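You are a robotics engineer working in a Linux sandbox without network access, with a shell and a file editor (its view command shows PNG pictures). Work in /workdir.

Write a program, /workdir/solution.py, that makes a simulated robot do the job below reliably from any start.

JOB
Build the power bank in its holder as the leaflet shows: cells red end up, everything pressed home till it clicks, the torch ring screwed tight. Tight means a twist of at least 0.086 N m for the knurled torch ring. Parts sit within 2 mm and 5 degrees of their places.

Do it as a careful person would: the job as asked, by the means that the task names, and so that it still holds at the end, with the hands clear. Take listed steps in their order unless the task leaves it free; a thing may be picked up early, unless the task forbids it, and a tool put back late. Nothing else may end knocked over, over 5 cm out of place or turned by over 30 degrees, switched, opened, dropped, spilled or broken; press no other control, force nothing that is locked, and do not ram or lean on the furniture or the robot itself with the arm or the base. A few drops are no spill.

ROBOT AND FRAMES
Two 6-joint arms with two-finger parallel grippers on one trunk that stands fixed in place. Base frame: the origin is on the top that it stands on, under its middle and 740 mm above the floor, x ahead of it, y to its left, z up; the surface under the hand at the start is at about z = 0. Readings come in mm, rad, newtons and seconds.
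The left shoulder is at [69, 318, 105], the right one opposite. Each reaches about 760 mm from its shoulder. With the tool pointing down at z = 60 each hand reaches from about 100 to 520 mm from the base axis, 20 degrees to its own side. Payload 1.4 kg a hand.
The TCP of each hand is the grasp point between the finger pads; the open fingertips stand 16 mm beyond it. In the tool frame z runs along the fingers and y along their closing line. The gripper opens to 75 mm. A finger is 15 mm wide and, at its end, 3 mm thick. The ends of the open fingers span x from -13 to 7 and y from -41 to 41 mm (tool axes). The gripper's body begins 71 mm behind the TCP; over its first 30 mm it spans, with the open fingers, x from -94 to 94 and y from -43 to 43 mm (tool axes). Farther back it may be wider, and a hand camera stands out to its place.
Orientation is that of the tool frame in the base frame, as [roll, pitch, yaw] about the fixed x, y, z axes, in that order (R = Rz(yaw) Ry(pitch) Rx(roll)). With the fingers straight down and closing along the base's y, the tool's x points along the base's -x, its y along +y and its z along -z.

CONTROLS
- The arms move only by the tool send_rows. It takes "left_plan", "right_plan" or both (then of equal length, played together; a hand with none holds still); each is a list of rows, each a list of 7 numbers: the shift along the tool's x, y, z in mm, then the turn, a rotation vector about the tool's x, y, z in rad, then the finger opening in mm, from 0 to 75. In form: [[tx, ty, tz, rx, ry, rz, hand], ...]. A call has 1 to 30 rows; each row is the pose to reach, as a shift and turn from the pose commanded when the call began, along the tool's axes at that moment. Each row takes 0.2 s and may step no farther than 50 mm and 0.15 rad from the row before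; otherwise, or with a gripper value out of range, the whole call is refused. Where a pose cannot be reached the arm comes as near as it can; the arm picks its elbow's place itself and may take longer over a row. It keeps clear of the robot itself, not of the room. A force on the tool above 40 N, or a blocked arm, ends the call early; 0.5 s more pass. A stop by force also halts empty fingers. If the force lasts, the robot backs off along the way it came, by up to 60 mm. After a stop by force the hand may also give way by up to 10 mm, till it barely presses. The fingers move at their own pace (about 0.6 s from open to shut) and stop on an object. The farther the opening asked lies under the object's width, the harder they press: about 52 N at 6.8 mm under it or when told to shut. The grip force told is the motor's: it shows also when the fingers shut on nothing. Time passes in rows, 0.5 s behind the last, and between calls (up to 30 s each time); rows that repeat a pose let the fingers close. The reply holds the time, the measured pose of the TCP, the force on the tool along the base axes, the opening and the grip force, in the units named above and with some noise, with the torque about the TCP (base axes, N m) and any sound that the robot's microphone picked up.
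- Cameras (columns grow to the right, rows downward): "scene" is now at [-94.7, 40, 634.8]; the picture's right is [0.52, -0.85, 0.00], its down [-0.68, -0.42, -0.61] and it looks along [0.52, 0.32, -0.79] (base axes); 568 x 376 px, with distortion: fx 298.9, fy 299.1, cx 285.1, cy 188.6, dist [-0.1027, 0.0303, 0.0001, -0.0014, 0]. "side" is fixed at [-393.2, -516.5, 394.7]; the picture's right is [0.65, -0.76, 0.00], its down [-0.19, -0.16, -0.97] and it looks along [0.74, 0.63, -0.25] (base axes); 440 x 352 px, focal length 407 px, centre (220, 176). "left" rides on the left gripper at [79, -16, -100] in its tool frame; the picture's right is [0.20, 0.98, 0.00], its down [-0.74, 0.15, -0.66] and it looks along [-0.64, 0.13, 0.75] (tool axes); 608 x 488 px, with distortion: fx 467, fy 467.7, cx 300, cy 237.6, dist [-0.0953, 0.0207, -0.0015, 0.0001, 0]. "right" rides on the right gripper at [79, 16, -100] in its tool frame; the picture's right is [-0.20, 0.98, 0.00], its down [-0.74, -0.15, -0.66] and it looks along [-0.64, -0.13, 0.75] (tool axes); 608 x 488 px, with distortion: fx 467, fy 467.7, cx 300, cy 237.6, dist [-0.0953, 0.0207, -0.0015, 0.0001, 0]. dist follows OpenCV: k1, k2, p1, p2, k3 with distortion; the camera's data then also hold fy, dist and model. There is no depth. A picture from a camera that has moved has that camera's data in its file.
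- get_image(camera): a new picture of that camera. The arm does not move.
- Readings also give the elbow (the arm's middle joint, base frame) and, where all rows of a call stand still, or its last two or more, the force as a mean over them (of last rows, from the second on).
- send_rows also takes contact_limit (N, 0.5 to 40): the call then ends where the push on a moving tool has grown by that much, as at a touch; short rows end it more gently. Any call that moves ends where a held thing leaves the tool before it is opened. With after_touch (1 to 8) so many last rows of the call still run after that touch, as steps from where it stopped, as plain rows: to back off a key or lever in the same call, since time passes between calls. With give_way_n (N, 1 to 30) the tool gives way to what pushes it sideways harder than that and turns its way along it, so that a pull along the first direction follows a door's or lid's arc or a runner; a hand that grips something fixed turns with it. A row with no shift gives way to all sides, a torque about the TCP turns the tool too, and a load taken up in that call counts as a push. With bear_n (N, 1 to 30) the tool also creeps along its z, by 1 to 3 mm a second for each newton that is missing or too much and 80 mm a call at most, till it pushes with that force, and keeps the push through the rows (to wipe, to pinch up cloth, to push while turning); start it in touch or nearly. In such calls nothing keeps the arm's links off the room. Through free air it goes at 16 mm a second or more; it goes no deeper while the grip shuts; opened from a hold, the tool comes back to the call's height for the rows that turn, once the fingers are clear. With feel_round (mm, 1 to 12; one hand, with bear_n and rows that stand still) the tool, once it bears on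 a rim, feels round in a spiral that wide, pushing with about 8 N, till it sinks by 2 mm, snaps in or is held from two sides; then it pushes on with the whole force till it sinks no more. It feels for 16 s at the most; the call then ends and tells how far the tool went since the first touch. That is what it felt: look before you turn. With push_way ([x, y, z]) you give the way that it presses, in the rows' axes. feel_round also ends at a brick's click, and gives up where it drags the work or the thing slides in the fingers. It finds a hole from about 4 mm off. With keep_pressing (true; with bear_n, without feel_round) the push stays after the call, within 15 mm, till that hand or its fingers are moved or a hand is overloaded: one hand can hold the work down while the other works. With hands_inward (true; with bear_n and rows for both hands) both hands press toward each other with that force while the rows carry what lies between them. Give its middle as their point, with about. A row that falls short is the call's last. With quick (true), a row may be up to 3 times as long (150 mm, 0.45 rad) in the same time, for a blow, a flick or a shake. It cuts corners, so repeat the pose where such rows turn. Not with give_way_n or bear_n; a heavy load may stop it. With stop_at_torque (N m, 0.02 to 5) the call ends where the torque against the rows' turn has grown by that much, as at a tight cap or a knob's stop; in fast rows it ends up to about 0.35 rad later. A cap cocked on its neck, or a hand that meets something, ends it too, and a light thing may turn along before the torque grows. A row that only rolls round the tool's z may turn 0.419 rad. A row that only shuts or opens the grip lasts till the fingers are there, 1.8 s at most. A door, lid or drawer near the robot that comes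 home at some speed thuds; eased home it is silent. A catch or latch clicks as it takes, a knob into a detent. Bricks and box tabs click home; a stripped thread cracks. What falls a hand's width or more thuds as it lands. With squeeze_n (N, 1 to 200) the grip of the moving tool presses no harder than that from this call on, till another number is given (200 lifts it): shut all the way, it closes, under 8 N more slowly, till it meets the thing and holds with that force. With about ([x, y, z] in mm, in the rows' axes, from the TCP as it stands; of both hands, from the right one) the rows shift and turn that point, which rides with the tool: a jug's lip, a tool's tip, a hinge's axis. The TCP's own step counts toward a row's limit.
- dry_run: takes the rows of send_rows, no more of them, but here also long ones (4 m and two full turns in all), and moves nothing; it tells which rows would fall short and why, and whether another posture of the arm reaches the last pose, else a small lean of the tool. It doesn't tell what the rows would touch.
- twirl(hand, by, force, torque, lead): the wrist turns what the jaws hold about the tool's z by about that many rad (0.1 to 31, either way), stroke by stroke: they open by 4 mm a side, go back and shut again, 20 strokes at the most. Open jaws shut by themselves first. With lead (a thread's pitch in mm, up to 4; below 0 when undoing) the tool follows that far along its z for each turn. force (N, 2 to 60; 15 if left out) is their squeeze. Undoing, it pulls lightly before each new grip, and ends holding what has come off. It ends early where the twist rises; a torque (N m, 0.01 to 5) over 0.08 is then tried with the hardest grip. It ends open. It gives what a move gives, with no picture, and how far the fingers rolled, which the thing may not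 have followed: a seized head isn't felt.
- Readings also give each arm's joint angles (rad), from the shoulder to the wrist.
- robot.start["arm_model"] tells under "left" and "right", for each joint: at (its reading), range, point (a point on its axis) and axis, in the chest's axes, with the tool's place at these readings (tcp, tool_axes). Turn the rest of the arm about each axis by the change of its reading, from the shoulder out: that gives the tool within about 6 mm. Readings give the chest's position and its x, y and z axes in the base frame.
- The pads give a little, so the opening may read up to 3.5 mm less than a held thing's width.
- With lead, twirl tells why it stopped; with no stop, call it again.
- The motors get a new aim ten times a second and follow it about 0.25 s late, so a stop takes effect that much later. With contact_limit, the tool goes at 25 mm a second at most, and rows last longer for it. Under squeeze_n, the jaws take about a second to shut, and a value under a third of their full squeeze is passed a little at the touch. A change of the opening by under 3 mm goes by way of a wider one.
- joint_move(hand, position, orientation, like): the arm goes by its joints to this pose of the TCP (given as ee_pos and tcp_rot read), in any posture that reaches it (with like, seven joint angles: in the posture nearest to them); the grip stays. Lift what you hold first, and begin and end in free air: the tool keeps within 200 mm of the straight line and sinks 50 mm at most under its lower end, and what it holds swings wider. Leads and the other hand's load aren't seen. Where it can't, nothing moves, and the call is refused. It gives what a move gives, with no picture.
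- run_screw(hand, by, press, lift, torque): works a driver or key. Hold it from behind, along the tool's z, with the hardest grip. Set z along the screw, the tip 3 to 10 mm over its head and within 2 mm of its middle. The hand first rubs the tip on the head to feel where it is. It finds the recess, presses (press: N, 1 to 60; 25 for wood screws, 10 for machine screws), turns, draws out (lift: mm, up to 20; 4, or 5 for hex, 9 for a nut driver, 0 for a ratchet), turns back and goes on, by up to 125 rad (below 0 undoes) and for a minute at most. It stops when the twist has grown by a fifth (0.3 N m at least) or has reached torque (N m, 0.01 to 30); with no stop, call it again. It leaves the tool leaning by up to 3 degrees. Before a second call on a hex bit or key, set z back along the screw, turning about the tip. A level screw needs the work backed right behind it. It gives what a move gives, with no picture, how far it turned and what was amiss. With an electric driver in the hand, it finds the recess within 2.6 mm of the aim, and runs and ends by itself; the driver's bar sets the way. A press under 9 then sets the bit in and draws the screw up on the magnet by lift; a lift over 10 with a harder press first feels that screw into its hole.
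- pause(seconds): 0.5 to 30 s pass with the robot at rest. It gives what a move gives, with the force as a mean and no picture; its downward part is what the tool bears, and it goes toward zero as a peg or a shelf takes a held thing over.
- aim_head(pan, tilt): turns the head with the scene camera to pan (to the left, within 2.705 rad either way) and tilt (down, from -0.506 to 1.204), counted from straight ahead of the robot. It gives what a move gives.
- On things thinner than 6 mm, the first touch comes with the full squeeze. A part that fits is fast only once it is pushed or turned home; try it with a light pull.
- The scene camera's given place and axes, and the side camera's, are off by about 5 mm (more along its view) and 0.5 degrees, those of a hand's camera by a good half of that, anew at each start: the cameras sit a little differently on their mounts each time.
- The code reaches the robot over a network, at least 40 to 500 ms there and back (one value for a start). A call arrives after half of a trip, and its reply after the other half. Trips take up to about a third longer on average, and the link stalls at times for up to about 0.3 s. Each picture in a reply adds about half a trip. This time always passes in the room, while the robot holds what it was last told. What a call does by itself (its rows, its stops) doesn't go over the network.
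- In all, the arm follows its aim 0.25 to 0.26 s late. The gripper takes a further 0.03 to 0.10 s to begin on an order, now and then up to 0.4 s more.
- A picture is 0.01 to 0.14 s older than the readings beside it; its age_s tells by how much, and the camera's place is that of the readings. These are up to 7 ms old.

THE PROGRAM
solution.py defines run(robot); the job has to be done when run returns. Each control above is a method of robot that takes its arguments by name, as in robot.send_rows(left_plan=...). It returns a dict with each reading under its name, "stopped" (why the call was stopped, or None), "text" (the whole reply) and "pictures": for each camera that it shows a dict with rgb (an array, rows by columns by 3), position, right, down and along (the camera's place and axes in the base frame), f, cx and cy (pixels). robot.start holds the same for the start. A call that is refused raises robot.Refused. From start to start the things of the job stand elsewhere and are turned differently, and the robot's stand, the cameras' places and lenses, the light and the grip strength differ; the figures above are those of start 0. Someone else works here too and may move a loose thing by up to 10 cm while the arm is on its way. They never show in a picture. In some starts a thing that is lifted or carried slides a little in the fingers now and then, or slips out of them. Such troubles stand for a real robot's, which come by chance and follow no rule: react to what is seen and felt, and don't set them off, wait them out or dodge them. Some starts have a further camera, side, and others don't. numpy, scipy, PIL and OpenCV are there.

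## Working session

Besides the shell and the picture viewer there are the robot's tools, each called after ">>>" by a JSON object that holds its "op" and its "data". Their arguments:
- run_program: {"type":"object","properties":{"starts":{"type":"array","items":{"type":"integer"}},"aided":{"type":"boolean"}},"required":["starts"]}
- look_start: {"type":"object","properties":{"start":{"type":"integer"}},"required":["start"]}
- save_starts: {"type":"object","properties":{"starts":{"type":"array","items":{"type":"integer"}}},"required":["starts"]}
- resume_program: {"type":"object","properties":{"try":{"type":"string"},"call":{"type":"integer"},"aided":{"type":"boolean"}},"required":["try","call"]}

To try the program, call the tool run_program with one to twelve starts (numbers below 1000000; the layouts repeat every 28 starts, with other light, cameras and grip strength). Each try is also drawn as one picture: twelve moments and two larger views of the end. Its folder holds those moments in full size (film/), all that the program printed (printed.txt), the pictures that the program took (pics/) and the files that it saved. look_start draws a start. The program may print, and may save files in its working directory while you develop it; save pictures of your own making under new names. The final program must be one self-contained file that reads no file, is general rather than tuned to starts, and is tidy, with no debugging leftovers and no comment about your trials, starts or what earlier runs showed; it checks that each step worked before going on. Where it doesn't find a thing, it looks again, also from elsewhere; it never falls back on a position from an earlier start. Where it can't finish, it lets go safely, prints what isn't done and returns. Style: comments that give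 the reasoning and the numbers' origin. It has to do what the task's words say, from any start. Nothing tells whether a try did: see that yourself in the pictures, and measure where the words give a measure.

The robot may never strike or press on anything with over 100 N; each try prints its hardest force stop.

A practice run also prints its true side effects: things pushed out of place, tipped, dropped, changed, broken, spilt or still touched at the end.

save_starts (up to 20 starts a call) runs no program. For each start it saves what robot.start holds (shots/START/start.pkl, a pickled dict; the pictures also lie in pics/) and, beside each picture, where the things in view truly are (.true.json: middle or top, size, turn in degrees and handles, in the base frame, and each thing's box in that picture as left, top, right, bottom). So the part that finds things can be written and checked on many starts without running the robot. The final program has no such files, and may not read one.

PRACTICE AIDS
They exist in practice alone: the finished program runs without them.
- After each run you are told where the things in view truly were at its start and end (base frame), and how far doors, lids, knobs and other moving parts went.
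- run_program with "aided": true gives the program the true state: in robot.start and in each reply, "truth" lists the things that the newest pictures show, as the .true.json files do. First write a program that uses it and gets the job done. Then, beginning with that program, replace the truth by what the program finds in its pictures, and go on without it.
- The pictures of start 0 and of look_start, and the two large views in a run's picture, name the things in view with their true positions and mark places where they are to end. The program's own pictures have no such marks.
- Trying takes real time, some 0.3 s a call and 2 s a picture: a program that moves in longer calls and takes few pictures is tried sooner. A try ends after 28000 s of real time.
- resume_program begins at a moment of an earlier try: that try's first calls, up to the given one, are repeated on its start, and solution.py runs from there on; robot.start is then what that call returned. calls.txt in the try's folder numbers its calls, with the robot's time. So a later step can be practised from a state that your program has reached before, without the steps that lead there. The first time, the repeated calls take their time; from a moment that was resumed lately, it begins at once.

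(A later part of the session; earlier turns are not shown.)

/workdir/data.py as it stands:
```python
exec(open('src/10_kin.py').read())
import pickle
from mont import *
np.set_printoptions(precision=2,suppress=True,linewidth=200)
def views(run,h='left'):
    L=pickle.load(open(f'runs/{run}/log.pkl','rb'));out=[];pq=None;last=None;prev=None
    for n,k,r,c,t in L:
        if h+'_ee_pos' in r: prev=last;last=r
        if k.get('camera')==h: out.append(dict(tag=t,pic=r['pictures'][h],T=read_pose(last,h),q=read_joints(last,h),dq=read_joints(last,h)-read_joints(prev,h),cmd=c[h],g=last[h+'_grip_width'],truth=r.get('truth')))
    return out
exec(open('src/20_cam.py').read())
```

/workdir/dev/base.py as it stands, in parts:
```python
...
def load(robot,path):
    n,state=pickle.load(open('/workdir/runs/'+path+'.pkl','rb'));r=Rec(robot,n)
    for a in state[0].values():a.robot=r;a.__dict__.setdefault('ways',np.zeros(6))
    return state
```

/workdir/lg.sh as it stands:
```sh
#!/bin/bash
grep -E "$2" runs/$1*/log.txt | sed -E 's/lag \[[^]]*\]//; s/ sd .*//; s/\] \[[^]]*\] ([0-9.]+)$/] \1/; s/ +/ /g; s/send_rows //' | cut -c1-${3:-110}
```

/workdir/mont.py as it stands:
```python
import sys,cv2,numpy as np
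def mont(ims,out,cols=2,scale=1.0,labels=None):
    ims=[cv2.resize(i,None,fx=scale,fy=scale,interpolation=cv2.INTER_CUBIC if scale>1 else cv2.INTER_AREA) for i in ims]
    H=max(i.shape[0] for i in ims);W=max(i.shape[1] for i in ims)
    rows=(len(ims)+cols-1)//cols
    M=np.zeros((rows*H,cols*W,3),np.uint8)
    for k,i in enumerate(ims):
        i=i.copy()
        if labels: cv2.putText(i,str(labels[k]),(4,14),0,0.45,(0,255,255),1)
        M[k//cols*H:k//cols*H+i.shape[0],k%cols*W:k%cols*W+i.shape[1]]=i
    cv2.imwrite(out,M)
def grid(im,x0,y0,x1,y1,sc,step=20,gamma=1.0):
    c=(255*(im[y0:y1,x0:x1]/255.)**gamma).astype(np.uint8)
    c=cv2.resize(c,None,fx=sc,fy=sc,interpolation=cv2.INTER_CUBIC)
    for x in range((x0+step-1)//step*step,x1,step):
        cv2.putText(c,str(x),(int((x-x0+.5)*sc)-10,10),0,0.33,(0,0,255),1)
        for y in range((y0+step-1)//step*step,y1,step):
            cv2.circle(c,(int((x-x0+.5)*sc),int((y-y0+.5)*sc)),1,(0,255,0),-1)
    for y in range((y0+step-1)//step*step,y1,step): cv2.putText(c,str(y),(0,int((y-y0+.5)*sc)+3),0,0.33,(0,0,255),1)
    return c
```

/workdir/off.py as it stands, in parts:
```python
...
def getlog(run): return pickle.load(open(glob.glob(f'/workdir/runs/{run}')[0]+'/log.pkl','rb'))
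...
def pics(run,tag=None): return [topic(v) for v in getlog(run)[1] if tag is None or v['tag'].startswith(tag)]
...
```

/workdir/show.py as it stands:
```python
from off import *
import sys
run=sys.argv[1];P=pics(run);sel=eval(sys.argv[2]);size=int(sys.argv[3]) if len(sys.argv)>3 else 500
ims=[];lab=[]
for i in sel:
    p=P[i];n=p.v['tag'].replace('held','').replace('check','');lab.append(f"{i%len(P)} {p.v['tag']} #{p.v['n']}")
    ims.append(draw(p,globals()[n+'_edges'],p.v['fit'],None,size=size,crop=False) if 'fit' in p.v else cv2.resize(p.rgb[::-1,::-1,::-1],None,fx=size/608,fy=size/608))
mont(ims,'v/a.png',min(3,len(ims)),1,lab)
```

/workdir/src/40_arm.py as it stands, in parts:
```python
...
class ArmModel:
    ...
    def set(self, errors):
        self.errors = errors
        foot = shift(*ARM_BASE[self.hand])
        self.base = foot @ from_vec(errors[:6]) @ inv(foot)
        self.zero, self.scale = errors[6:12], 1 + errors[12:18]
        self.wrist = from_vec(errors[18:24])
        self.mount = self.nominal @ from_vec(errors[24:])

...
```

```bash
cd /workdir && ./lg.sh 018 "===|#|^low|MISS|^eased|^check|^width|^saved|^touch" 600
```

```text
check orange 0.97 [ -0.64 4.24 79.72 -14.28 6.69 -0.4 ] [('orange', [309.0, 330.0, 87.0], -91.0, 16)]
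width 36.7 52.3
low [-0.6 -7.59 91.33 -1.19 0.96 0.19] F [-2.1, -1.1, 5.1] 36.7
low [-1.32 -8.23 91.83 -1.31 1.02 0.07] F [1.3, 0.1, 5.3] 36.7
low [-1.26 -7.62 91.43 -1.06 1.05 0.02] F [1.3, 0.1, 5.3] 36.7
MISSED
low [ 0.65 -1.06 90.37 -0.57 0.82 0.13] F [-1.3, -0.8, 7.1] 36.7
low [ 0.84 -0.86 90.66 -0.57 0.88 0.13] F [1.6, -0.1, 3.9] 36.7
low [ 0.89 -1.09 90.49 -0.61 0.96 0.1 ] F [1.6, -0.1, 3.9] 36.7
MISSED
low [-0.71 -1.04 91.31 -0.25 0.7 0.2 ] F [-2.8, -0.2, 7.5] 36.7
low [-0.41 -1.07 91.6 -0.36 0.69 0.18] F [-0.2, -0.2, 5.4] 36.7
low [-0.51 -1.5 91.09 -0.4 0.84 0.17] F [-0.2, -0.2, 5.4] 36.7
MISSED
check red 0.86 [-1.52 -1.22 90.47 8.5 5.29 -0.51] [('red co', [316.0, 329.0, 91.0], -90.0, 10)]
touch [ -3.78 -0.6 91.38 -0.41 -179.21 0.47] F [0.2, -0.8, 4.6] 0.0
eased [ -5.91 -0.72 90.97 -0.85 -179.04 0.74] F [-0.8, 1.1, 9.7] 0.0
check red 0.91 [ 2.74 4.52 85.05 -4.38 5. -2.41] [('red co', [310.0, 333.0, 86.0], -93.0, 6)]
saved red 368
=== board
width 0.0 38.1
low [ 0.54 -0.32 85.11 0.21 -0.11 0. ] F [-1.6, -0.9, 0.8] 0.0
low [ 0.98 -0.41 84.92 0.27 -0.23 0. ] F [-0.9, 0.6, 3.3] 0.0
low [ 0.95 -1.48 84.92 0.1 -0.22 0. ] F [-0.9, 0.6, 3.3] 0.0
MISSED
low [ 0.97 -0.2 84.5 0.24 0.4 0.29] F [2.2, 0.5, 2.5] 0.0
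low [ 1.96 0.22 84.2 0.3 0.4 0.4 ] F [2.9, 0.4, 4.0] 0.0
low [ 1.93 -0.44 83.91 0.25 0.34 0.27] F [2.9, 0.4, 4.0] 0.0
eased [ 1.85 -0.54 83.81 0.25 0.28 0.27] F [1.3, 1.3, 3.4] 0.0
eased [ 1.43 -0.54 83.71 0.24 0.34 0.27] F [-1.0, 0.0, 3.6] 0.0
eased [ 1.39 -0.56 83.7 0.17 0.45 0.27] F [2.6, 0.7, 4.5] 0.0
check board 0.31 [-0.03 0.66 87.79 -1.31 13.19 1.3 ] []
saved board 415
=== sleeve
low [-0.33 1.07 82.6 0.18 -0.13 0.07] F [-2.8, -0.8, -2.8] 52.9
low [ 0.2 0.7 72.25 0.17 -0.11 0.14] F [-1.5, -0.6, -3.2] 52.9
low [-0.38 1.19 47.92 0.53 0.03 -0.13] F [-2.6, 0.0, -3.6] 52.9
low [-0.45 0.06 21.52 0.36 -0.1 -0.19] F [1.8, 1.3, -1.4] 52.9
low [-1.59 0.25 15.23 0.05 0.11 -0.19] F [-1.8, -0.7, -0.2] 52.9
 # 441 {'heard': 'snap'}
eased [-1.99 0.23 14.23 -0.04 0.18 -0.17] F [-0.2, -0.5, 0.9] 52.7
eased [-2.41 0.45 14.02 0.07 0.3 -0.06] F [1.1, 0.4, 3.1] 52.7
eased [-2. 0.61 13.93 0.13 0.18 0.11] F [-2.0, -0.5, 1.3] 52.7
eased [-2. 0.71 13.83 0.13 0.18 0.11] F [-3.9, -1.0, 1.2] 52.7
check sleeve 0.95 [-2.95 0.35 15.85 0.2 1.73 -0.06] []
saved sleeve 449
=== cover
width 51.9 52.0
 # 470 {'heard': 'snap'}
low [-1.62 -0.8 90.68 0.66 0.14 -0.06] F [3.3, 1.4, 2.2] 51.9
low [-2.15 -0.82 90.27 0.6 0.25 -0.18] F [-0.5, 0.1, 1.2] 51.9
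low [-1.72 -0.84 90.29 0.6 0.27 -0. ] F [-0.5, 0.1, 1.2] 51.9
eased [-1.93 -0.84 90.09 0.59 0.27 0.11] F [0.8, 0.9, 3.6] 51.9
eased [-1.93 -1.04 90.09 0.59 0.27 0.11] F [-0.1, 0.4, 2.0] 51.9
eased [-1.98 -1.15 90.1 0.59 0.16 -0. ] F [-0.1, 1.9, 3.7] 51.9
eased [-2.3 -0.85 90.2 0.59 0.21 -0. ] F [-0.1, 1.0, 2.6] 51.9
check cover 0.72 [-2.6 -1.09 91.06 0.13 0.39 -0.13] []
saved cover 479
=== reflector
width 17.9 52.0
low [ -0.86 -1.53 103.44 0.4 -3.26 -0.14] F [0.5, -0.1, 3.6] 17.9
low [ -0.9 -1.42 103.51 0.4 -3.14 -0.14] F [1.7, -0.3, 1.5] 17.9
low [ -0.64 -1.33 103.21 0.71 -3.38 -0.11] F [1.7, -0.3, 1.5] 17.9
MISSED
low [ 1.28 -0.06 102.22 0.77 0.08 -0.09] F [0.0, -0.6, 3.7] 17.9
low [ 1.08 0.04 102.22 0.77 0.08 -0.09] F [1.3, 0.0, 2.9] 17.9
low [ 1.83 -0.7 102.06 0.64 -0.44 -0.05] F [1.3, 0.0, 2.9] 17.9
MISSED
low [ -0.58 -0.26 103.05 0.57 0.38 0.06] F [-2.7, 0.3, -0.6] 17.9
low [ -0.09 -0.31 103.04 0.41 0.37 0.13] F [1.6, -0.6, 3.2] 17.9
low [ -0.77 -0.09 103.4 0.45 0.67 0.13] F [1.6, -0.6, 3.2] 17.9
MISSED
low [ 0.61 1.46 102.48 0.57 0.09 0.49] F [-0.5, -0.1, 0.9] 18.0
low [ 0.95 1.47 102.5 0.57 -0.02 0.61] F [0.4, -1.1, 3.7] 18.0
low [ 0.95 0.62 102.83 0.61 0.02 0.66] F [0.4, -1.1, 3.7] 18.0
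MISSED
low [ 0.38 -1.76 103.11 -0.02 -0.41 -0.18] F [-2.6, -0.5, 0.3] 18.0
low [ -0.01 -1.67 103.11 -0.02 -0.41 -0.29] F [-0.6, 1.2, 1.4] 18.0
low [ -0.09 -1.48 103.02 -0.05 -0.36 -0.3 ] F [-0.6, 1.2, 1.4] 18.0
MISSED
check reflector 0.54 [-2.47 -0.91 98.34 -2.09 -0.57 -0.04] []
touch [ -0.62 -0.57 115.05 0.02 179.75 -1.77] F [-4.3, -2.7, 2.9] 13.9
eased [ -0.9 -1.24 114.59 -0.03 179.63 -3.66] F [2.5, 1.9, 9.8] 13.9
check reflector 0.71 [ -2.59 -1.24 100.25 -0.44 2.84 -0.05] []
saved reflector 559
=== ring
width 31.4 52.1
low [ 0.4 1.09 106.7 0.4 -0.77 -0.42] F [-2.4, 0.4, 1.6] 31.4
low [ 0.94 1.38 106.61 0.41 -0.88 -0.42] F [-2.0, -0.4, 0.7] 31.4
low [ -1.24 0.47 106.22 0.39 -0.57 -0.55] F [-2.0, -0.4, 0.7] 31.4
MISSED
 # 584 {'heard': 'thud'}
eased [ -1.44 0.47 106.02 0.39 -0.57 -0.55] F [0.2, 0.9, 2.3] 31.4
saved ring 585
 # 586 twirl {'stopped': 'the arm has no room for the strokes', 'fingers rolled': 3.368, 'strokes': 5}
# clock: 1060.9 | left_ee_pos: [318.4, 321.6, 120.1] | left_tcp_rot: [-3.1, -0.002, 1.014] | left_ft_force: [2.7, 1.6, 1.3] | left_wrist_torque: [-0.09, -0.08, 0.03] | left_grip_width: 32.9 | left_finger_force: 14.7 | left_joint angles: [0.08, -0.105, 0.0, 1.946, 1.339, 1.592, -2.046] | left_elbow: [52.1, 302.8, 369.5] | right_ee_pos: [398.9, -294.6, 120.7] | right_tcp_rot: [3.131, -0.019, 3.136] | right_ft_force: [0.2, 0.5, 0.6] | right_wrist_torque: [0.01, 0.0, 0.02] | right_grip_width: 75.1 | right_finger_force: 0.1 | right
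eased [-13.07 -3.9 102.65 -3.16 -2.52 144.62] F [2.7, 1.6, 1.3] 32.9
 # 588 twirl {'fingers rolled': 0.052, 'strokes': 3}
# clock: 1133.6 | left_ee_pos: [313.2, 321.5, 115.3] | left_tcp_rot: [-3.103, -0.015, 1.0] | left_ft_force: [1.7, 1.0, -0.2] | left_mean force: [0.6, 1.05, 0.22] | left_wrist_torque: [0.07, 0.06, 0.0] | left_grip_width: 75.2 | left_finger_force: 0.0 | left_joint angles: [0.091, -0.134, 0.0, 1.993, 1.311, 1.602, -2.051] | left_elbow: [43.9, 304.1, 366.5] | right_ee_pos: [398.9, -294.6, 120.7] | right_tcp_rot: [3.131, -0.019, 3.136] | right_ft_force: [-0.6, -0.4, -0.5] | right_mean force: [-0.05, -0.06, -0.22] | right_wrist_to
eased [-12.98 1.08 97.87 -4.06 -2. 143.84] F [0.6, 1.05, 0.22] 75.2
```

View /workdir/runs/018_start0/film.png

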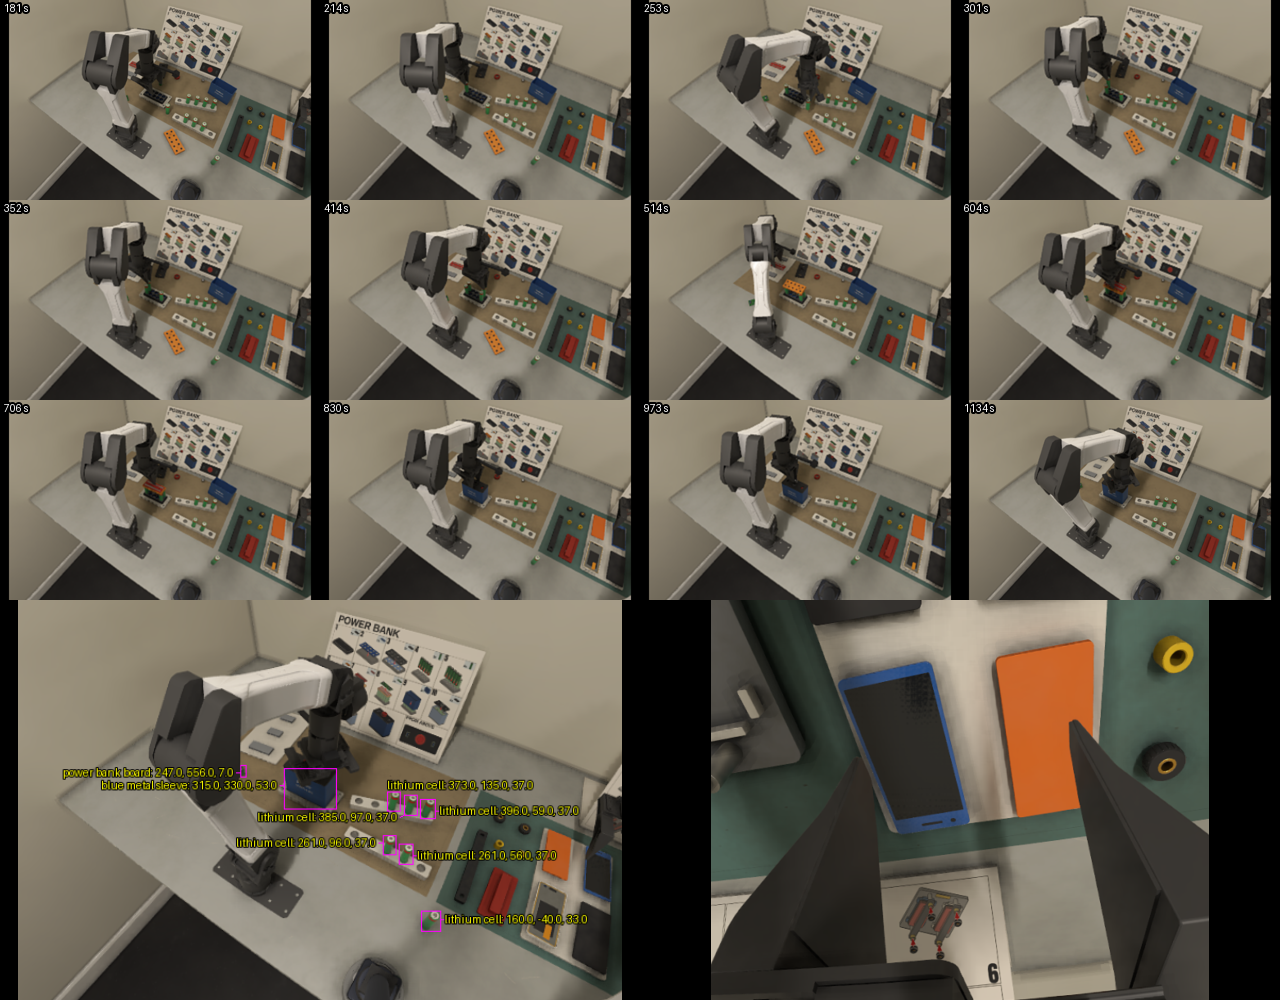

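```bash
cd /workdir && python3 - <<'E'
from off import *
P=pics('018_start0')
print([(i,p.v['tag'],p.v['n']) for i,p in enumerate(P) if p.v['n']>415 and p.v['tag']!='holder'])
E
```

```text
[(44, 'sleeve', 418), (45, 'heldsleeve', 422), (47, 'heldsleeve', 424), (49, 'heldsleeve', 427), (51, 'heldsleeve', 429), (53, 'heldsleeve', 434), (55, 'heldsleeve', 436), (57, 'heldsleeve', 438), (59, 'heldsleeve', 440), (61, 'checksleeve', 449), (62, 'cover', 451), (63, 'cover', 453), (64, 'heldcover', 459), (66, 'heldcover', 462), (68, 'heldcover', 469), (70, 'heldcover', 472), (72, 'checkcover', 479), (73, 'reflector', 481), (74, 'reflector', 483), (75, 'heldreflector', 488), (77, 'heldreflector', 491), (79, 'heldreflector', 494), (81, 'heldreflector', 503), (83, 'heldreflector', 506), (85, 'heldreflector', 513), (87, 'heldreflector', 517), (89, 'heldreflector', 520), (91, 'heldreflector', 523), (93, 'heldreflector', 526), (95, 'heldreflector', 529), (97, 'heldreflector', 534), (99, 'heldreflector', 537), (101, 'heldreflector', 541), (103, 'heldreflector', 544), (105, 'checkreflector', 547), (107, 'checkreflector', 559), (108, 'ring', 561), (109, 'ring', 563), (110, 'heldring', 569), (112, 'heldring', 572), (114, 'heldring', 574), (116, 'heldring', 583), (117, 'pre', 585), (118, 'post', 587), (119, 'post', 589)]
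```

```bash
cd /workdir && python3 show.py 018_start0 "[47,55,61,63,66,72,74,85,105,107,112,117]" 600
```

```text
(no output)
```

View /workdir/v/a.png

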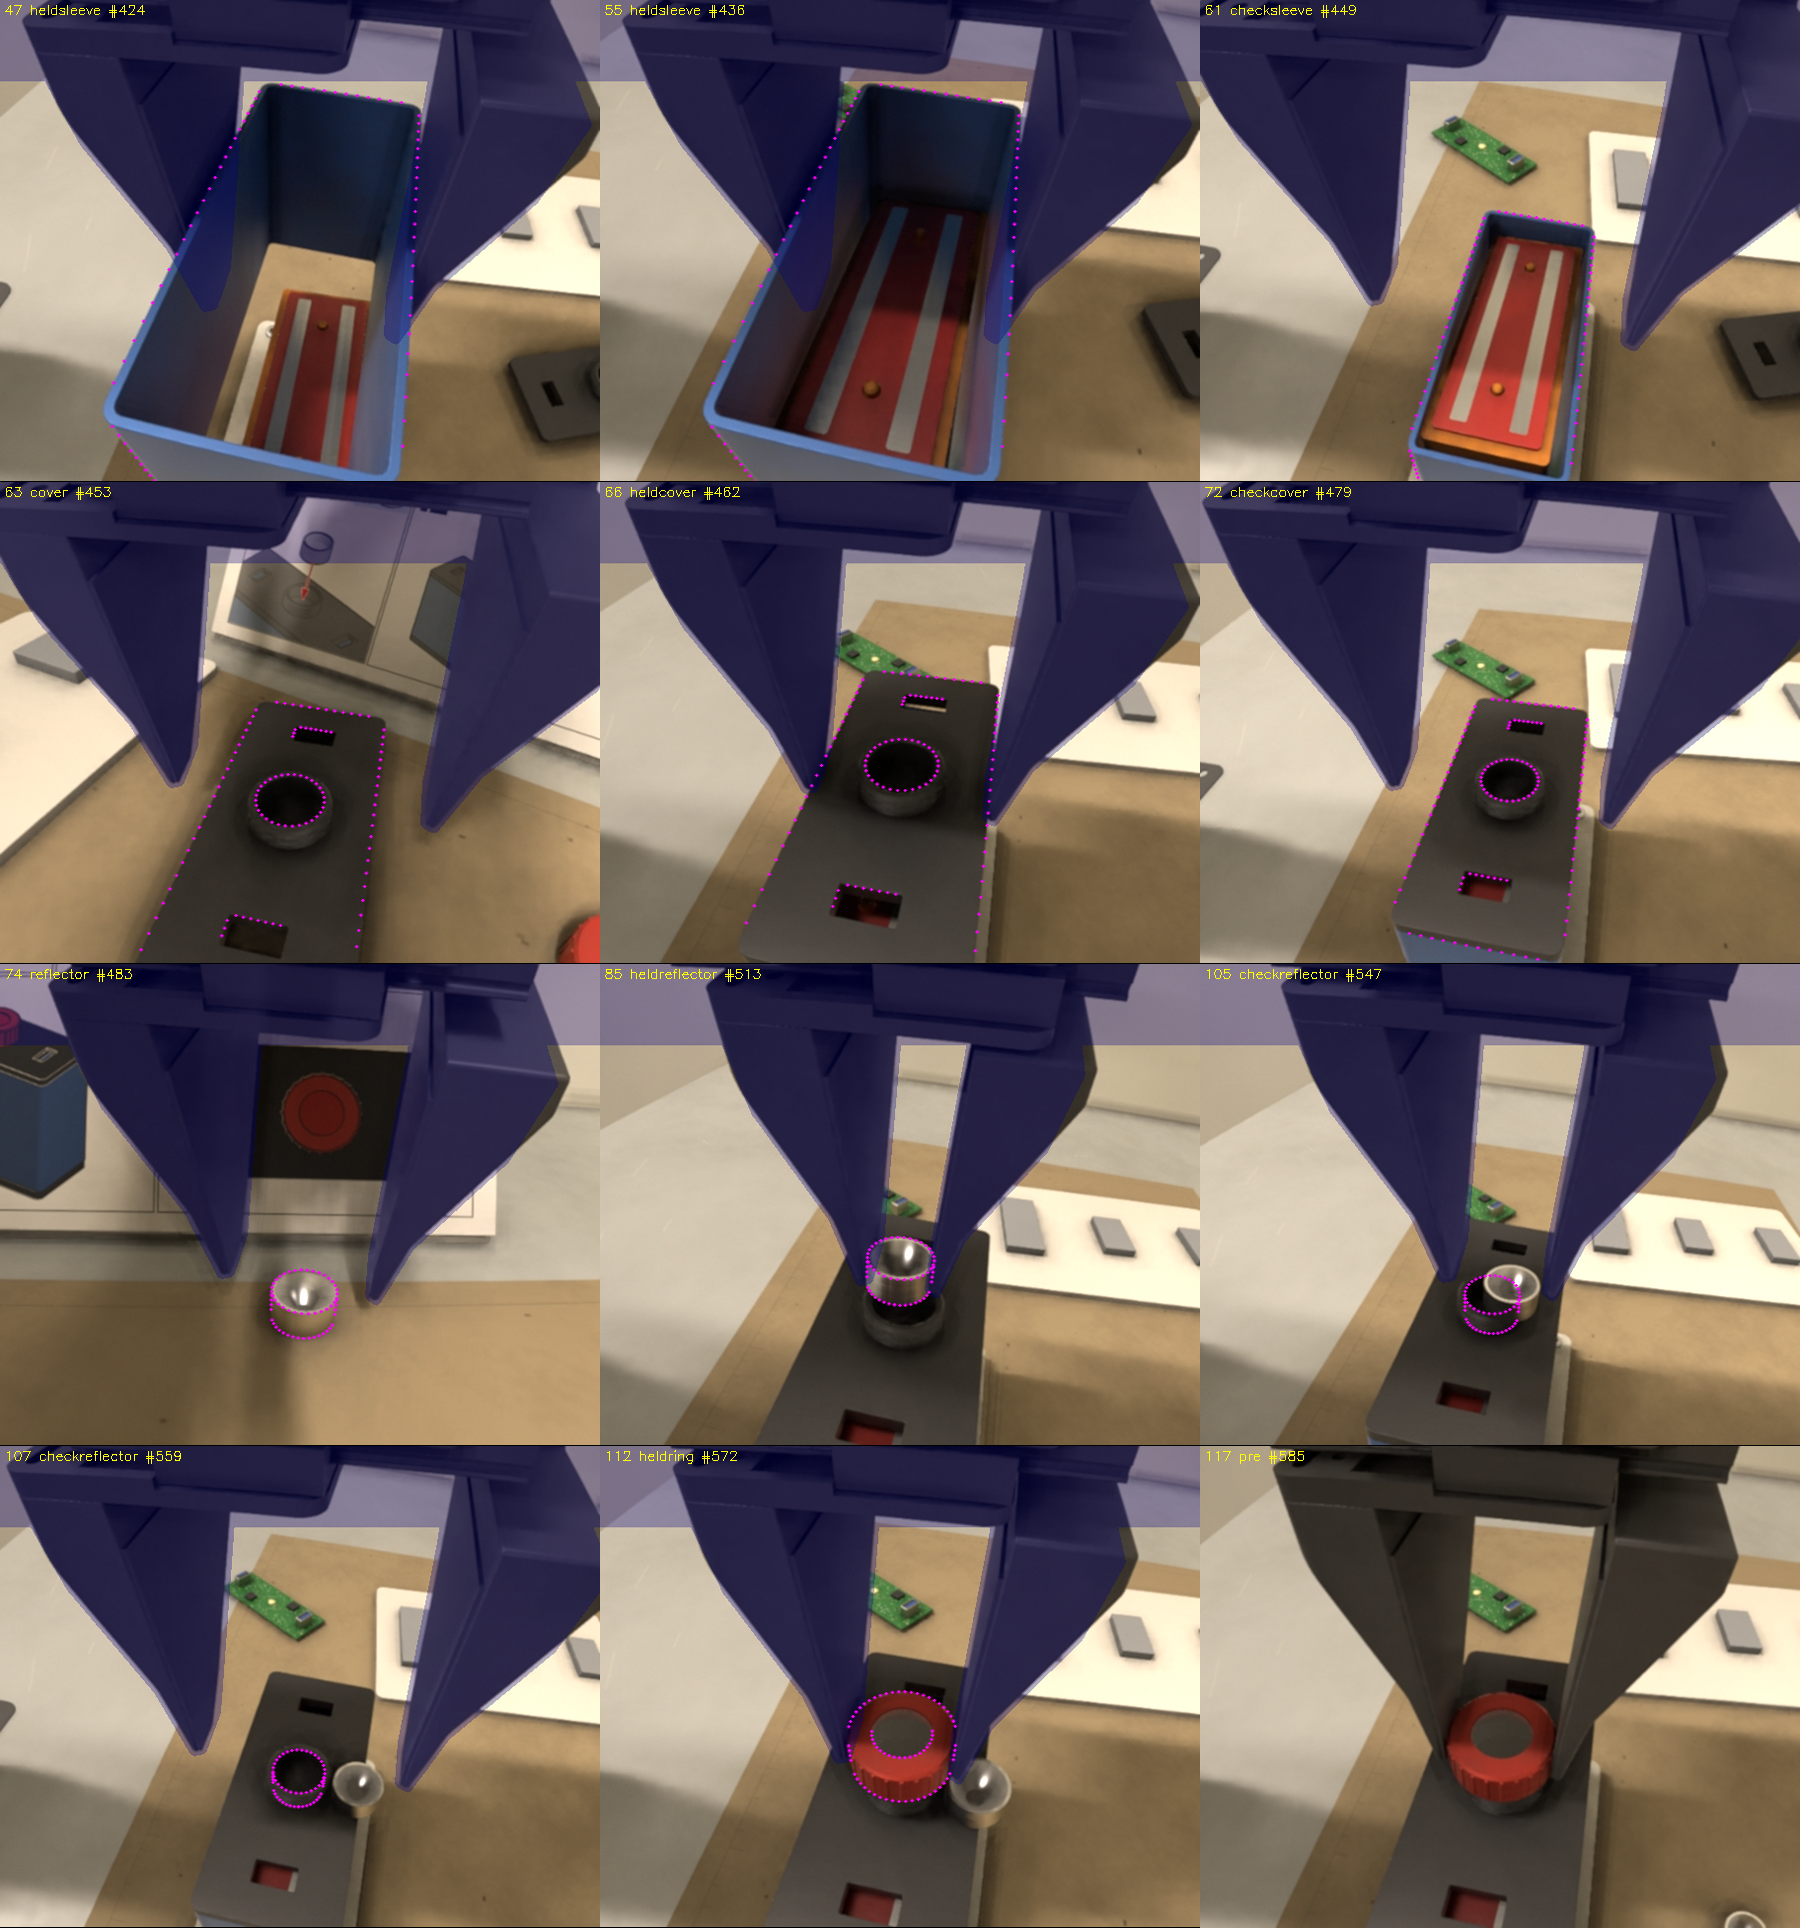

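```bash
cd /workdir && python3 - <<'E'
from off import *
L,V=getlog('018_start0')
for l in L[-6:]:
    print(l[0],l[1],{k:v for k,v in l[3].items() if not k.startswith(('right','chest','head','truth','follow'))})
E
./lg.sh 018 "^see|^held" | tail -42 | tr '\n' ';' ; python3 show.py 018_start0 "[103,116,118,119,109,110]" 500; ls runs/018_start0/film
```

```text
584 send_rows {'stopped': None, 'clock': 1028.7, 'left_ee_pos': [317.7, 332.2, 125.9], 'left_tcp_rot': [3.14, 0.007, -1.522], 'left_ft_force': [0.2, 0.9, 2.3], 'left_wrist_torque': [0.02, 0.01, -0.03], 'left_grip_width': 31.4, 'left_finger_force': 52.0, 'left_joint angles': [-0.284, -0.021, 0.0, 1.841, 1.321, 1.578, 1.335], 'left_elbow': [71.0, 303.3, 371.2], "left joints allow a turn about the tool's z of": [3.665, -0.698], 'heard': 'thud'}
585 get_image {'stopped': None, 'taken': ''}
586 twirl {'stopped': 'the arm has no room for the strokes', 'clock': 1060.9, 'left_ee_pos': [318.4, 321.6, 120.1], 'left_tcp_rot': [-3.1, -0.002, 1.014], 'left_ft_force': [2.7, 1.6, 1.3], 'left_wrist_torque': [-0.09, -0.08, 0.03], 'left_grip_width': 32.9, 'left_finger_force': 14.7, 'left_joint angles': [0.08, -0.105, 0.0, 1.946, 1.339, 1.592, -2.046], 'left_elbow': [52.1, 302.8, 369.5], 'fingers rolled': 3.368, 'strokes': 5}
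587 get_image {'stopped': None, 'taken': ''}
588 twirl {'stopped': None, 'clock': 1133.6, 'left_ee_pos': [313.2, 321.5, 115.3], 'left_tcp_rot': [-3.103, -0.015, 1.0], 'left_ft_force': [1.7, 1.0, -0.2], 'left_mean force': [0.6, 1.05, 0.22], 'left_wrist_torque': [0.07, 0.06, 0.0], 'left_grip_width': 75.2, 'left_finger_force': 0.0, 'left_joint angles': [0.091, -0.134, 0.0, 1.993, 1.311, 1.602, -2.051], 'left_elbow': [43.9, 304.1, 366.5], 'fingers rolled': 0.052, 'strokes': 3}
589 get_image {'stopped': None, 'taken': ''}
held 0.28 [-1.31 0.39 -0.33 -0.4 7.67 -1.72] 0.0;held 0.33 [ 0.06 0.46 -4.37 -1.6 7.08 -2.28] 0.0;held 0.31 [-2.05 -0.94 -7.35 -1.33 8.25 -1.37] 0.0;held 0.3 [-1.28 -0.12 -2.49 -0.59 8.02 -1.58] 0.0;see sleeve 0.98 [496.14 51.92 5.74 -0.65 0.56 78.63];held 0.85 [0.9 2.22 4.32 2.63 1. 0.4 ] 52.9;held 0.9 [-0. 0.27 -0.01 0.24 -0.12 -0.03] 52.9;held 0.92 [ 0.01 0.09 -0.02 0.06 -0. 0.01] 52.9;held 0.92 [ 0.03 -0.17 0.04 -0.12 -0.1 -0.04] 52.9;held 0.9 [-0.07 0.04 -0.01 -0.02 0.08 0.09] 52.9;held 0.9 [-0.01 0.08 -0.01 0.08 -0. -0.01] 52.9;held 0.88 [ 0. -0.02 0.03 -0.01 -0.01 -0. ] 52.9;held 0.88 [-0.09 -0.23 -0.02 -0.2 0.07 0.02] 52.9;see cover 0.48 [499.26 402.74 2.78 0.8 -0.06 18.71];see cover 0.5 [498.48 406.6 2.42 0.62 -0.24 18.52];held 0.76 [-1.17 -0.49 -0.65 -1.58 0.65 -0.29] 51.9;held 0.66 [-0.19 -0.06 0.3 -0.19 0.21 0.05] 51.9;held 0.67 [-0.09 -0.03 0.19 0.02 0.11 0.06] 51.9;held 0.64 [-0.16 -0.05 0.2 -0.01 0.31 0.03] 51.9;see reflector 0.84 [552.44 168.16 -1.27 -0.56 -1.47 -15.02];see reflector 0.73 [551.37 164.94 0.38 -0.41 -1.47 -15.05];held 0.84 [-1.6 0.23 1.59 -0.25 1.89 -0.05] 17.9;held 0.97 [-0.55 -0.04 0.28 -0.29 0.64 -0.09] 17.9;held 0.97 [ 2.52 0.43 -1.73 0.84 -4.38 0.23] 17.9;held 0.84 [ 0.36 0.02 -0.3 0.3 -0.23 0.08] 17.9;held 0.97 [-0.19 0.02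 0.17 -0.05 0.22 -0.01] 17.9;held 0.97 [ 0.11 0.02 -0.11 0.13 0.07 0.03] 17.9;held 0.94 [ 0.68 0.09 -0.49 0.08 -0.51 0.03] 17.9;held 1.0 [-0.66 -0.15 0.54 -0.27 0.35 -0.09] 17.9;held 0.81 [-0.7 -0.04 0.48 -0.02 0.3 -0.01] 17.9;held 1.0 [ 0.79 0.06 -0.53 0.08 -0.39 0.03] 17.9;held 1.0 [-0.03 -0. 0.01 0.03 0.09 0. ] 17.9;held 0.88 [-0.01 0.11 -0.04 0.28 0.06 0.08] 18.0;held 1.0 [-0.21 -0.08 0.22 -0.4 -0.04 -0.1 ] 18.0;held 0.94 [ 0.06 0.02 -0.04 0.09 -0.03 0.02] 18.0;held 0.81 [-0.12 -0.09 0.03 -0.1 0.04 -0.03] 18.0;see ring 0.96 [498.03 302.53 0.31 -0.73 0.76 69.99];see ring 0.92 [498.01 302. 0.42 -0.6 0.35 70.01];held 0.93 [ 1.44 0.14 -0.35 0.07 0.8 0. ] 31.4;held 0.93 [-0.92 -0.21 1.62 -0.05 -0.06 -0.02] 31.4;held 0.97 [-0.13 -0.05 0.19 -0.09 0.05 -0. ] 31.4;held 0.95 [ 0.08 0.02 -0.09 0.07 -0.06 0. ] 31.4;00_181s.png
01_214s.png
02_253s.png
03_301s.png
04_352s.png
05_414s.png
06_514s.png
07_604s.png
08_706s.png
09_830s.png
10_973s.png
11_1134s.png
```

View /workdir/v/a.png

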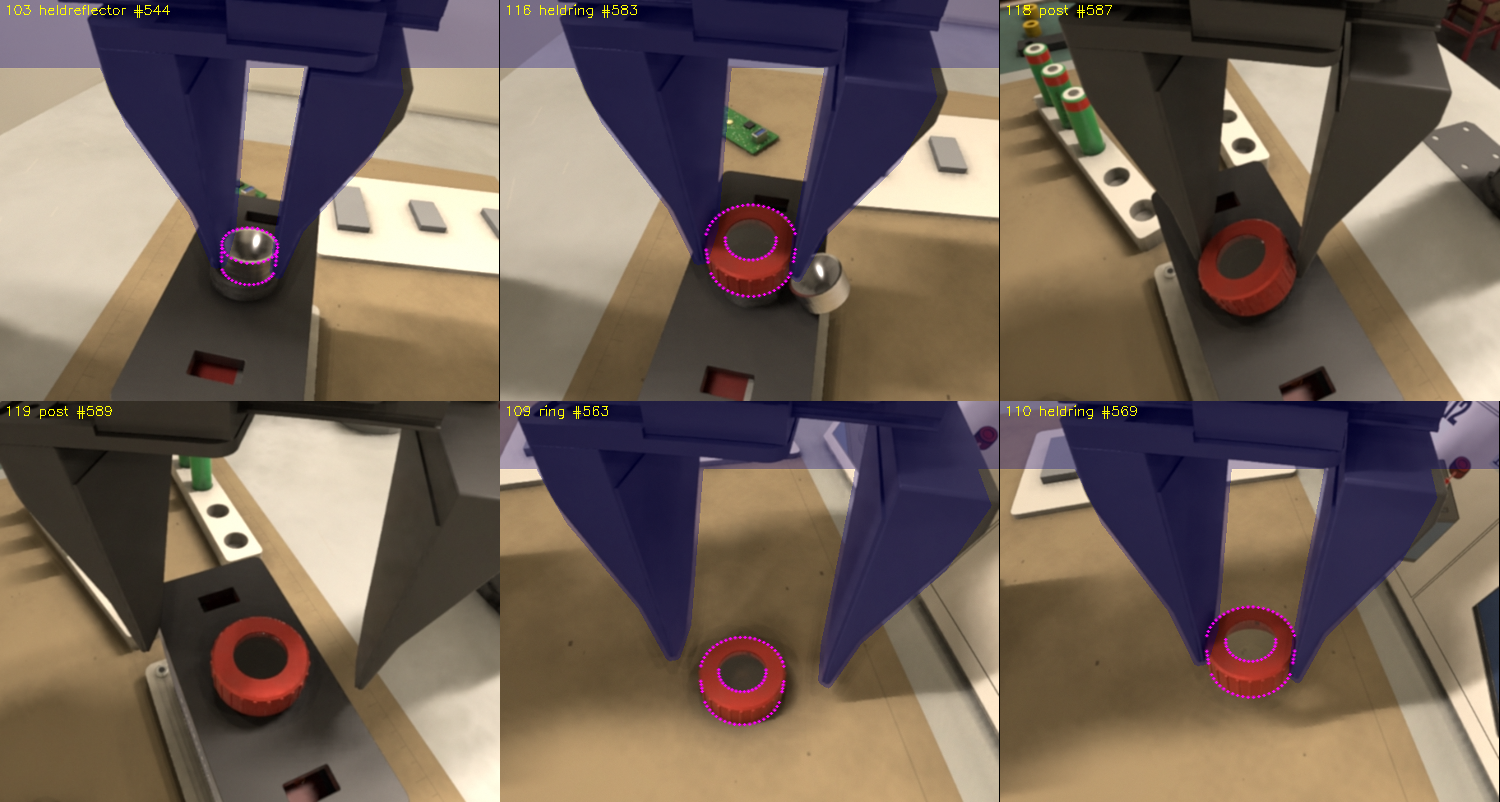

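```bash
cd /workdir
python3 - <<'E'
import json,glob
S={}
for f in glob.glob('shots/*/pics/*.true.json'):
    d=json.load(open(f))
    for t in (d if isinstance(d,list) else d.get('things',[])):
        S.setdefault(t['name'],set()).add(tuple(t.get('size',())))
for k,v in S.items():print(k,list(v)[:4])
E
grep saved runs/013_start0/log.txt; cat shapes_dev.py | sed -n '/def shapefit/,$p' | head -50; head -c 2500 dump.txt
```

```text
blue contact plate [(107.0, 44.0, 2.0)]
red contact plate [(100.0, 38.0, 2.0)]
torch reflector [(20.0, 20.0, 10.0)]
grey cell spacer [(107.0, 44.0, 10.0)]
lithium cell [(18.0, 18.0, 65.0)]
orange cell spacer [(107.0, 44.0, 15.0)]
power bank board [(98.0, 36.0, 14.0)]
blue metal sleeve [(116.0, 53.0, 80.0)]
saved s3 112
saved s1 142
saved s2 149
def shapefit(pics,fits,shape,p0,fixed=(),it=3,sig=3):
    p=np.array(p0,float);Ts=[f.pose for f in fits]
    for _ in range(it):
        A=np.eye(len(p))/sig**2;b=(np.array(p0)-p)/sig**2;fits=[];rs=[]
        for k in fixed:A[k,k]=1e9;b[k]=0
        for i,pic in enumerate(pics):
            f=Fit(pic,lambda e:shape(e,p),Ts[i],spread(30,30,30,10,10,10),(5,3) if _<it-1 else (3,2));T=Ts[i]=f.pose;fits.append(f)
            eye=inv(T)[:3,3];E=shape(eye,p)
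            pts,nrm,place,n=find_edges(pic,E,T,4 if _<it-1 else 2)
            idx=[np.argmin(np.linalg.norm(E[:,:3]-x,axis=1)) for x in pts]
            fun=lambda pp,v:(pic.project(apply(T@from_vec(v),shape(eye,pp)[idx,:3]))*nrm).sum(1)
            try:
              r0=fun(p,np.zeros(6));m=place-r0
              Jp=np.stack([(fun(p+1e-4*e,np.zeros(6))-r0)/1e-4 for e in np.eye(len(p))],1);Jv=np.stack([(fun(p,1e-5*e)-r0)/1e-5 for e in np.eye(6)],1)
            except Exception as e: print(e);continue
            w=1/(1+(m/(1.5 if _<it-2 else 0.5))**2)/.09
            Hvv=np.linalg.inv((Jv.T*w)@Jv+1e-6*np.eye(6));Hpv=(Jp.T*w)@Jv
            A+=(Jp.T*w)@Jp-Hpv@Hvv@Hpv.T;b+=Jp.T@(w*m)-Hpv@Hvv@(Jv.T@(w*m));rs+=list(m)
        p+=np.linalg.solve(A,b)
    print(shape.__name__,p,'+-',np.sqrt(np.diag(np.linalg.inv(A))),'mad',np.median(np.abs(rs)).round(2),'share',np.array([f.share for f in fits]))
    return p,fits
== 0 [189.6, 630.4, 112.2] [3.128, 0.002, -3.135] [398.7, -294.7, 120.8] [3.129, -0.019, 3.136] [0.55, 0.918] [-94.7  40.  634.8] (376, 568, 3) 298.9 (488, 608, 3) 467.0 True [0.2, 0.0, 104.9]
    blue contact plate (378.0, 539.0, 13.0) [107.0, 44.0, 2.0] -83.0 0 [12.0, 14.0] {}
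    grey cell spacer (184.0, 348.0, 5.0) [107.0, 44.0, 10.0] -113.0 0 [0.0, 10.0] {}
    orange cell spacer (156.0, 134.0, 8.0) [107.0, 44.0, 15.0] 58.0 0 [0.0, 15.0] {}
    power bank board (198.0, 473.0, 7.0) [98.0, 36.0, 14.0] 143.0 0 [0.0, 15.0] {}
    red contact plate (451.0, 546.0, 13.0) [100.0, 38.0, 2.0] -87.0 0 [12.0, 14.0] {}
    torch reflector (549.0, 168.0, 5.0) [20.0, 20.0, 10.0] 77.0 0 [0.0, 10.0] {}
    cells 10 [(160, -40, 33, 0), (261, 56, 37, 0), (261, 96, 37, 0), (261, 136, 37, 0), (266, 230, 33, 0), (362, 174, 37, 0), (373, 136, 37, 0), (385, 97, 37, 0), (396, 59, 37, 0), (404, 355, 33, 0)]
== 1 [398.6, 294.8, 116.7] [-3.131, -0.007, -3.137] [397.5, -294.6, 121.7] [3.131, -0.025, 3.141] [-0.134, 0.963] [-86.8  -9.9 631.4] (376, 568, 3) 255.2 (488, 608, 3) 467.0 True [-0.1, -0.0, 105.0]
    blue contact plate (361.0, 130.0, 13.0) [107.0, 44.0, 2.0] -88.0 0 [12.0, 14.0] {}
    grey cell spacer (158.0, 170.0, 5.0) [107.0, 44.0, 10.0] -150.0 0 [0.0, 10.0] {}
    orange cell spacer (419.0, -235.0, 8.0) [107.0, 44.0, 15.0] -94.0 0 [0.0, 15.0] {}
    power bank board (192.0, 29.0, 7.0) [98.0, 36.0, 14.0] -39.0 0 [0.0, 15.0] {}
    red contact plate (435.0, 130.0, 13.0) [100.0, 38.0, 2.0] -92.0 0 [12.0, 14.0] {}
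    torch reflector (240.0, -418.0, 5.0) [20.0, 20.0, 10.0] 93.0 0 [0.0, 10.0] {}
    cells 10 [(178, -295, 37, 0), (183, -255, 37, 0), (187, -215, 37, 0), (192, -175, 37, 0), (255, -217, 37, 0), (261, -257, 37, 0), (267, -296, 37, 0), (273, -336, 37, 0), (345, -349, 33, 0), (367, -146, 33, 0)]
== 2 [398.9, 294.5, 121.3] [-3.131, -0.003, -3.14] [397.5, -295.1, 120.4] [3.129, -0.024, 3.138] [0.414, 0.846] [-86.1  32.4 640.5] (376, 568, 3) 290.6 (488, 608, 3) 467.0 True [0.1, -0.1, 104.9]
    blue contact plate (312.0, 569.0, 13.0) [107.0, 44.0, 2.0] -72.0 0 [12.0, 14.0] {}
    grey cell spacer (92.0, 533.0, 5.0) [107.0, 44.0, 10.0] -103.0 0 [0.0, 10.0] {}
    orange cell spacer (390.0, 343.0, 8.0) [107.0, 44.0, 15.0] -96.0 0 [0.0, 15.0] {}
    power bank board (193.0, 471.0, 7.0) [98.0, 36.0, 14.0] -4.0 0 [0.0, 15.0] {}
    red contact plate (384.0, 589.0, 13.0) [100.0, 38.0, 2.0] -76.0 0 [12.0, 14.0] {}
    torch reflector (209.0, -44.0, 5.0) [20.0, 20.0, 10.0
```

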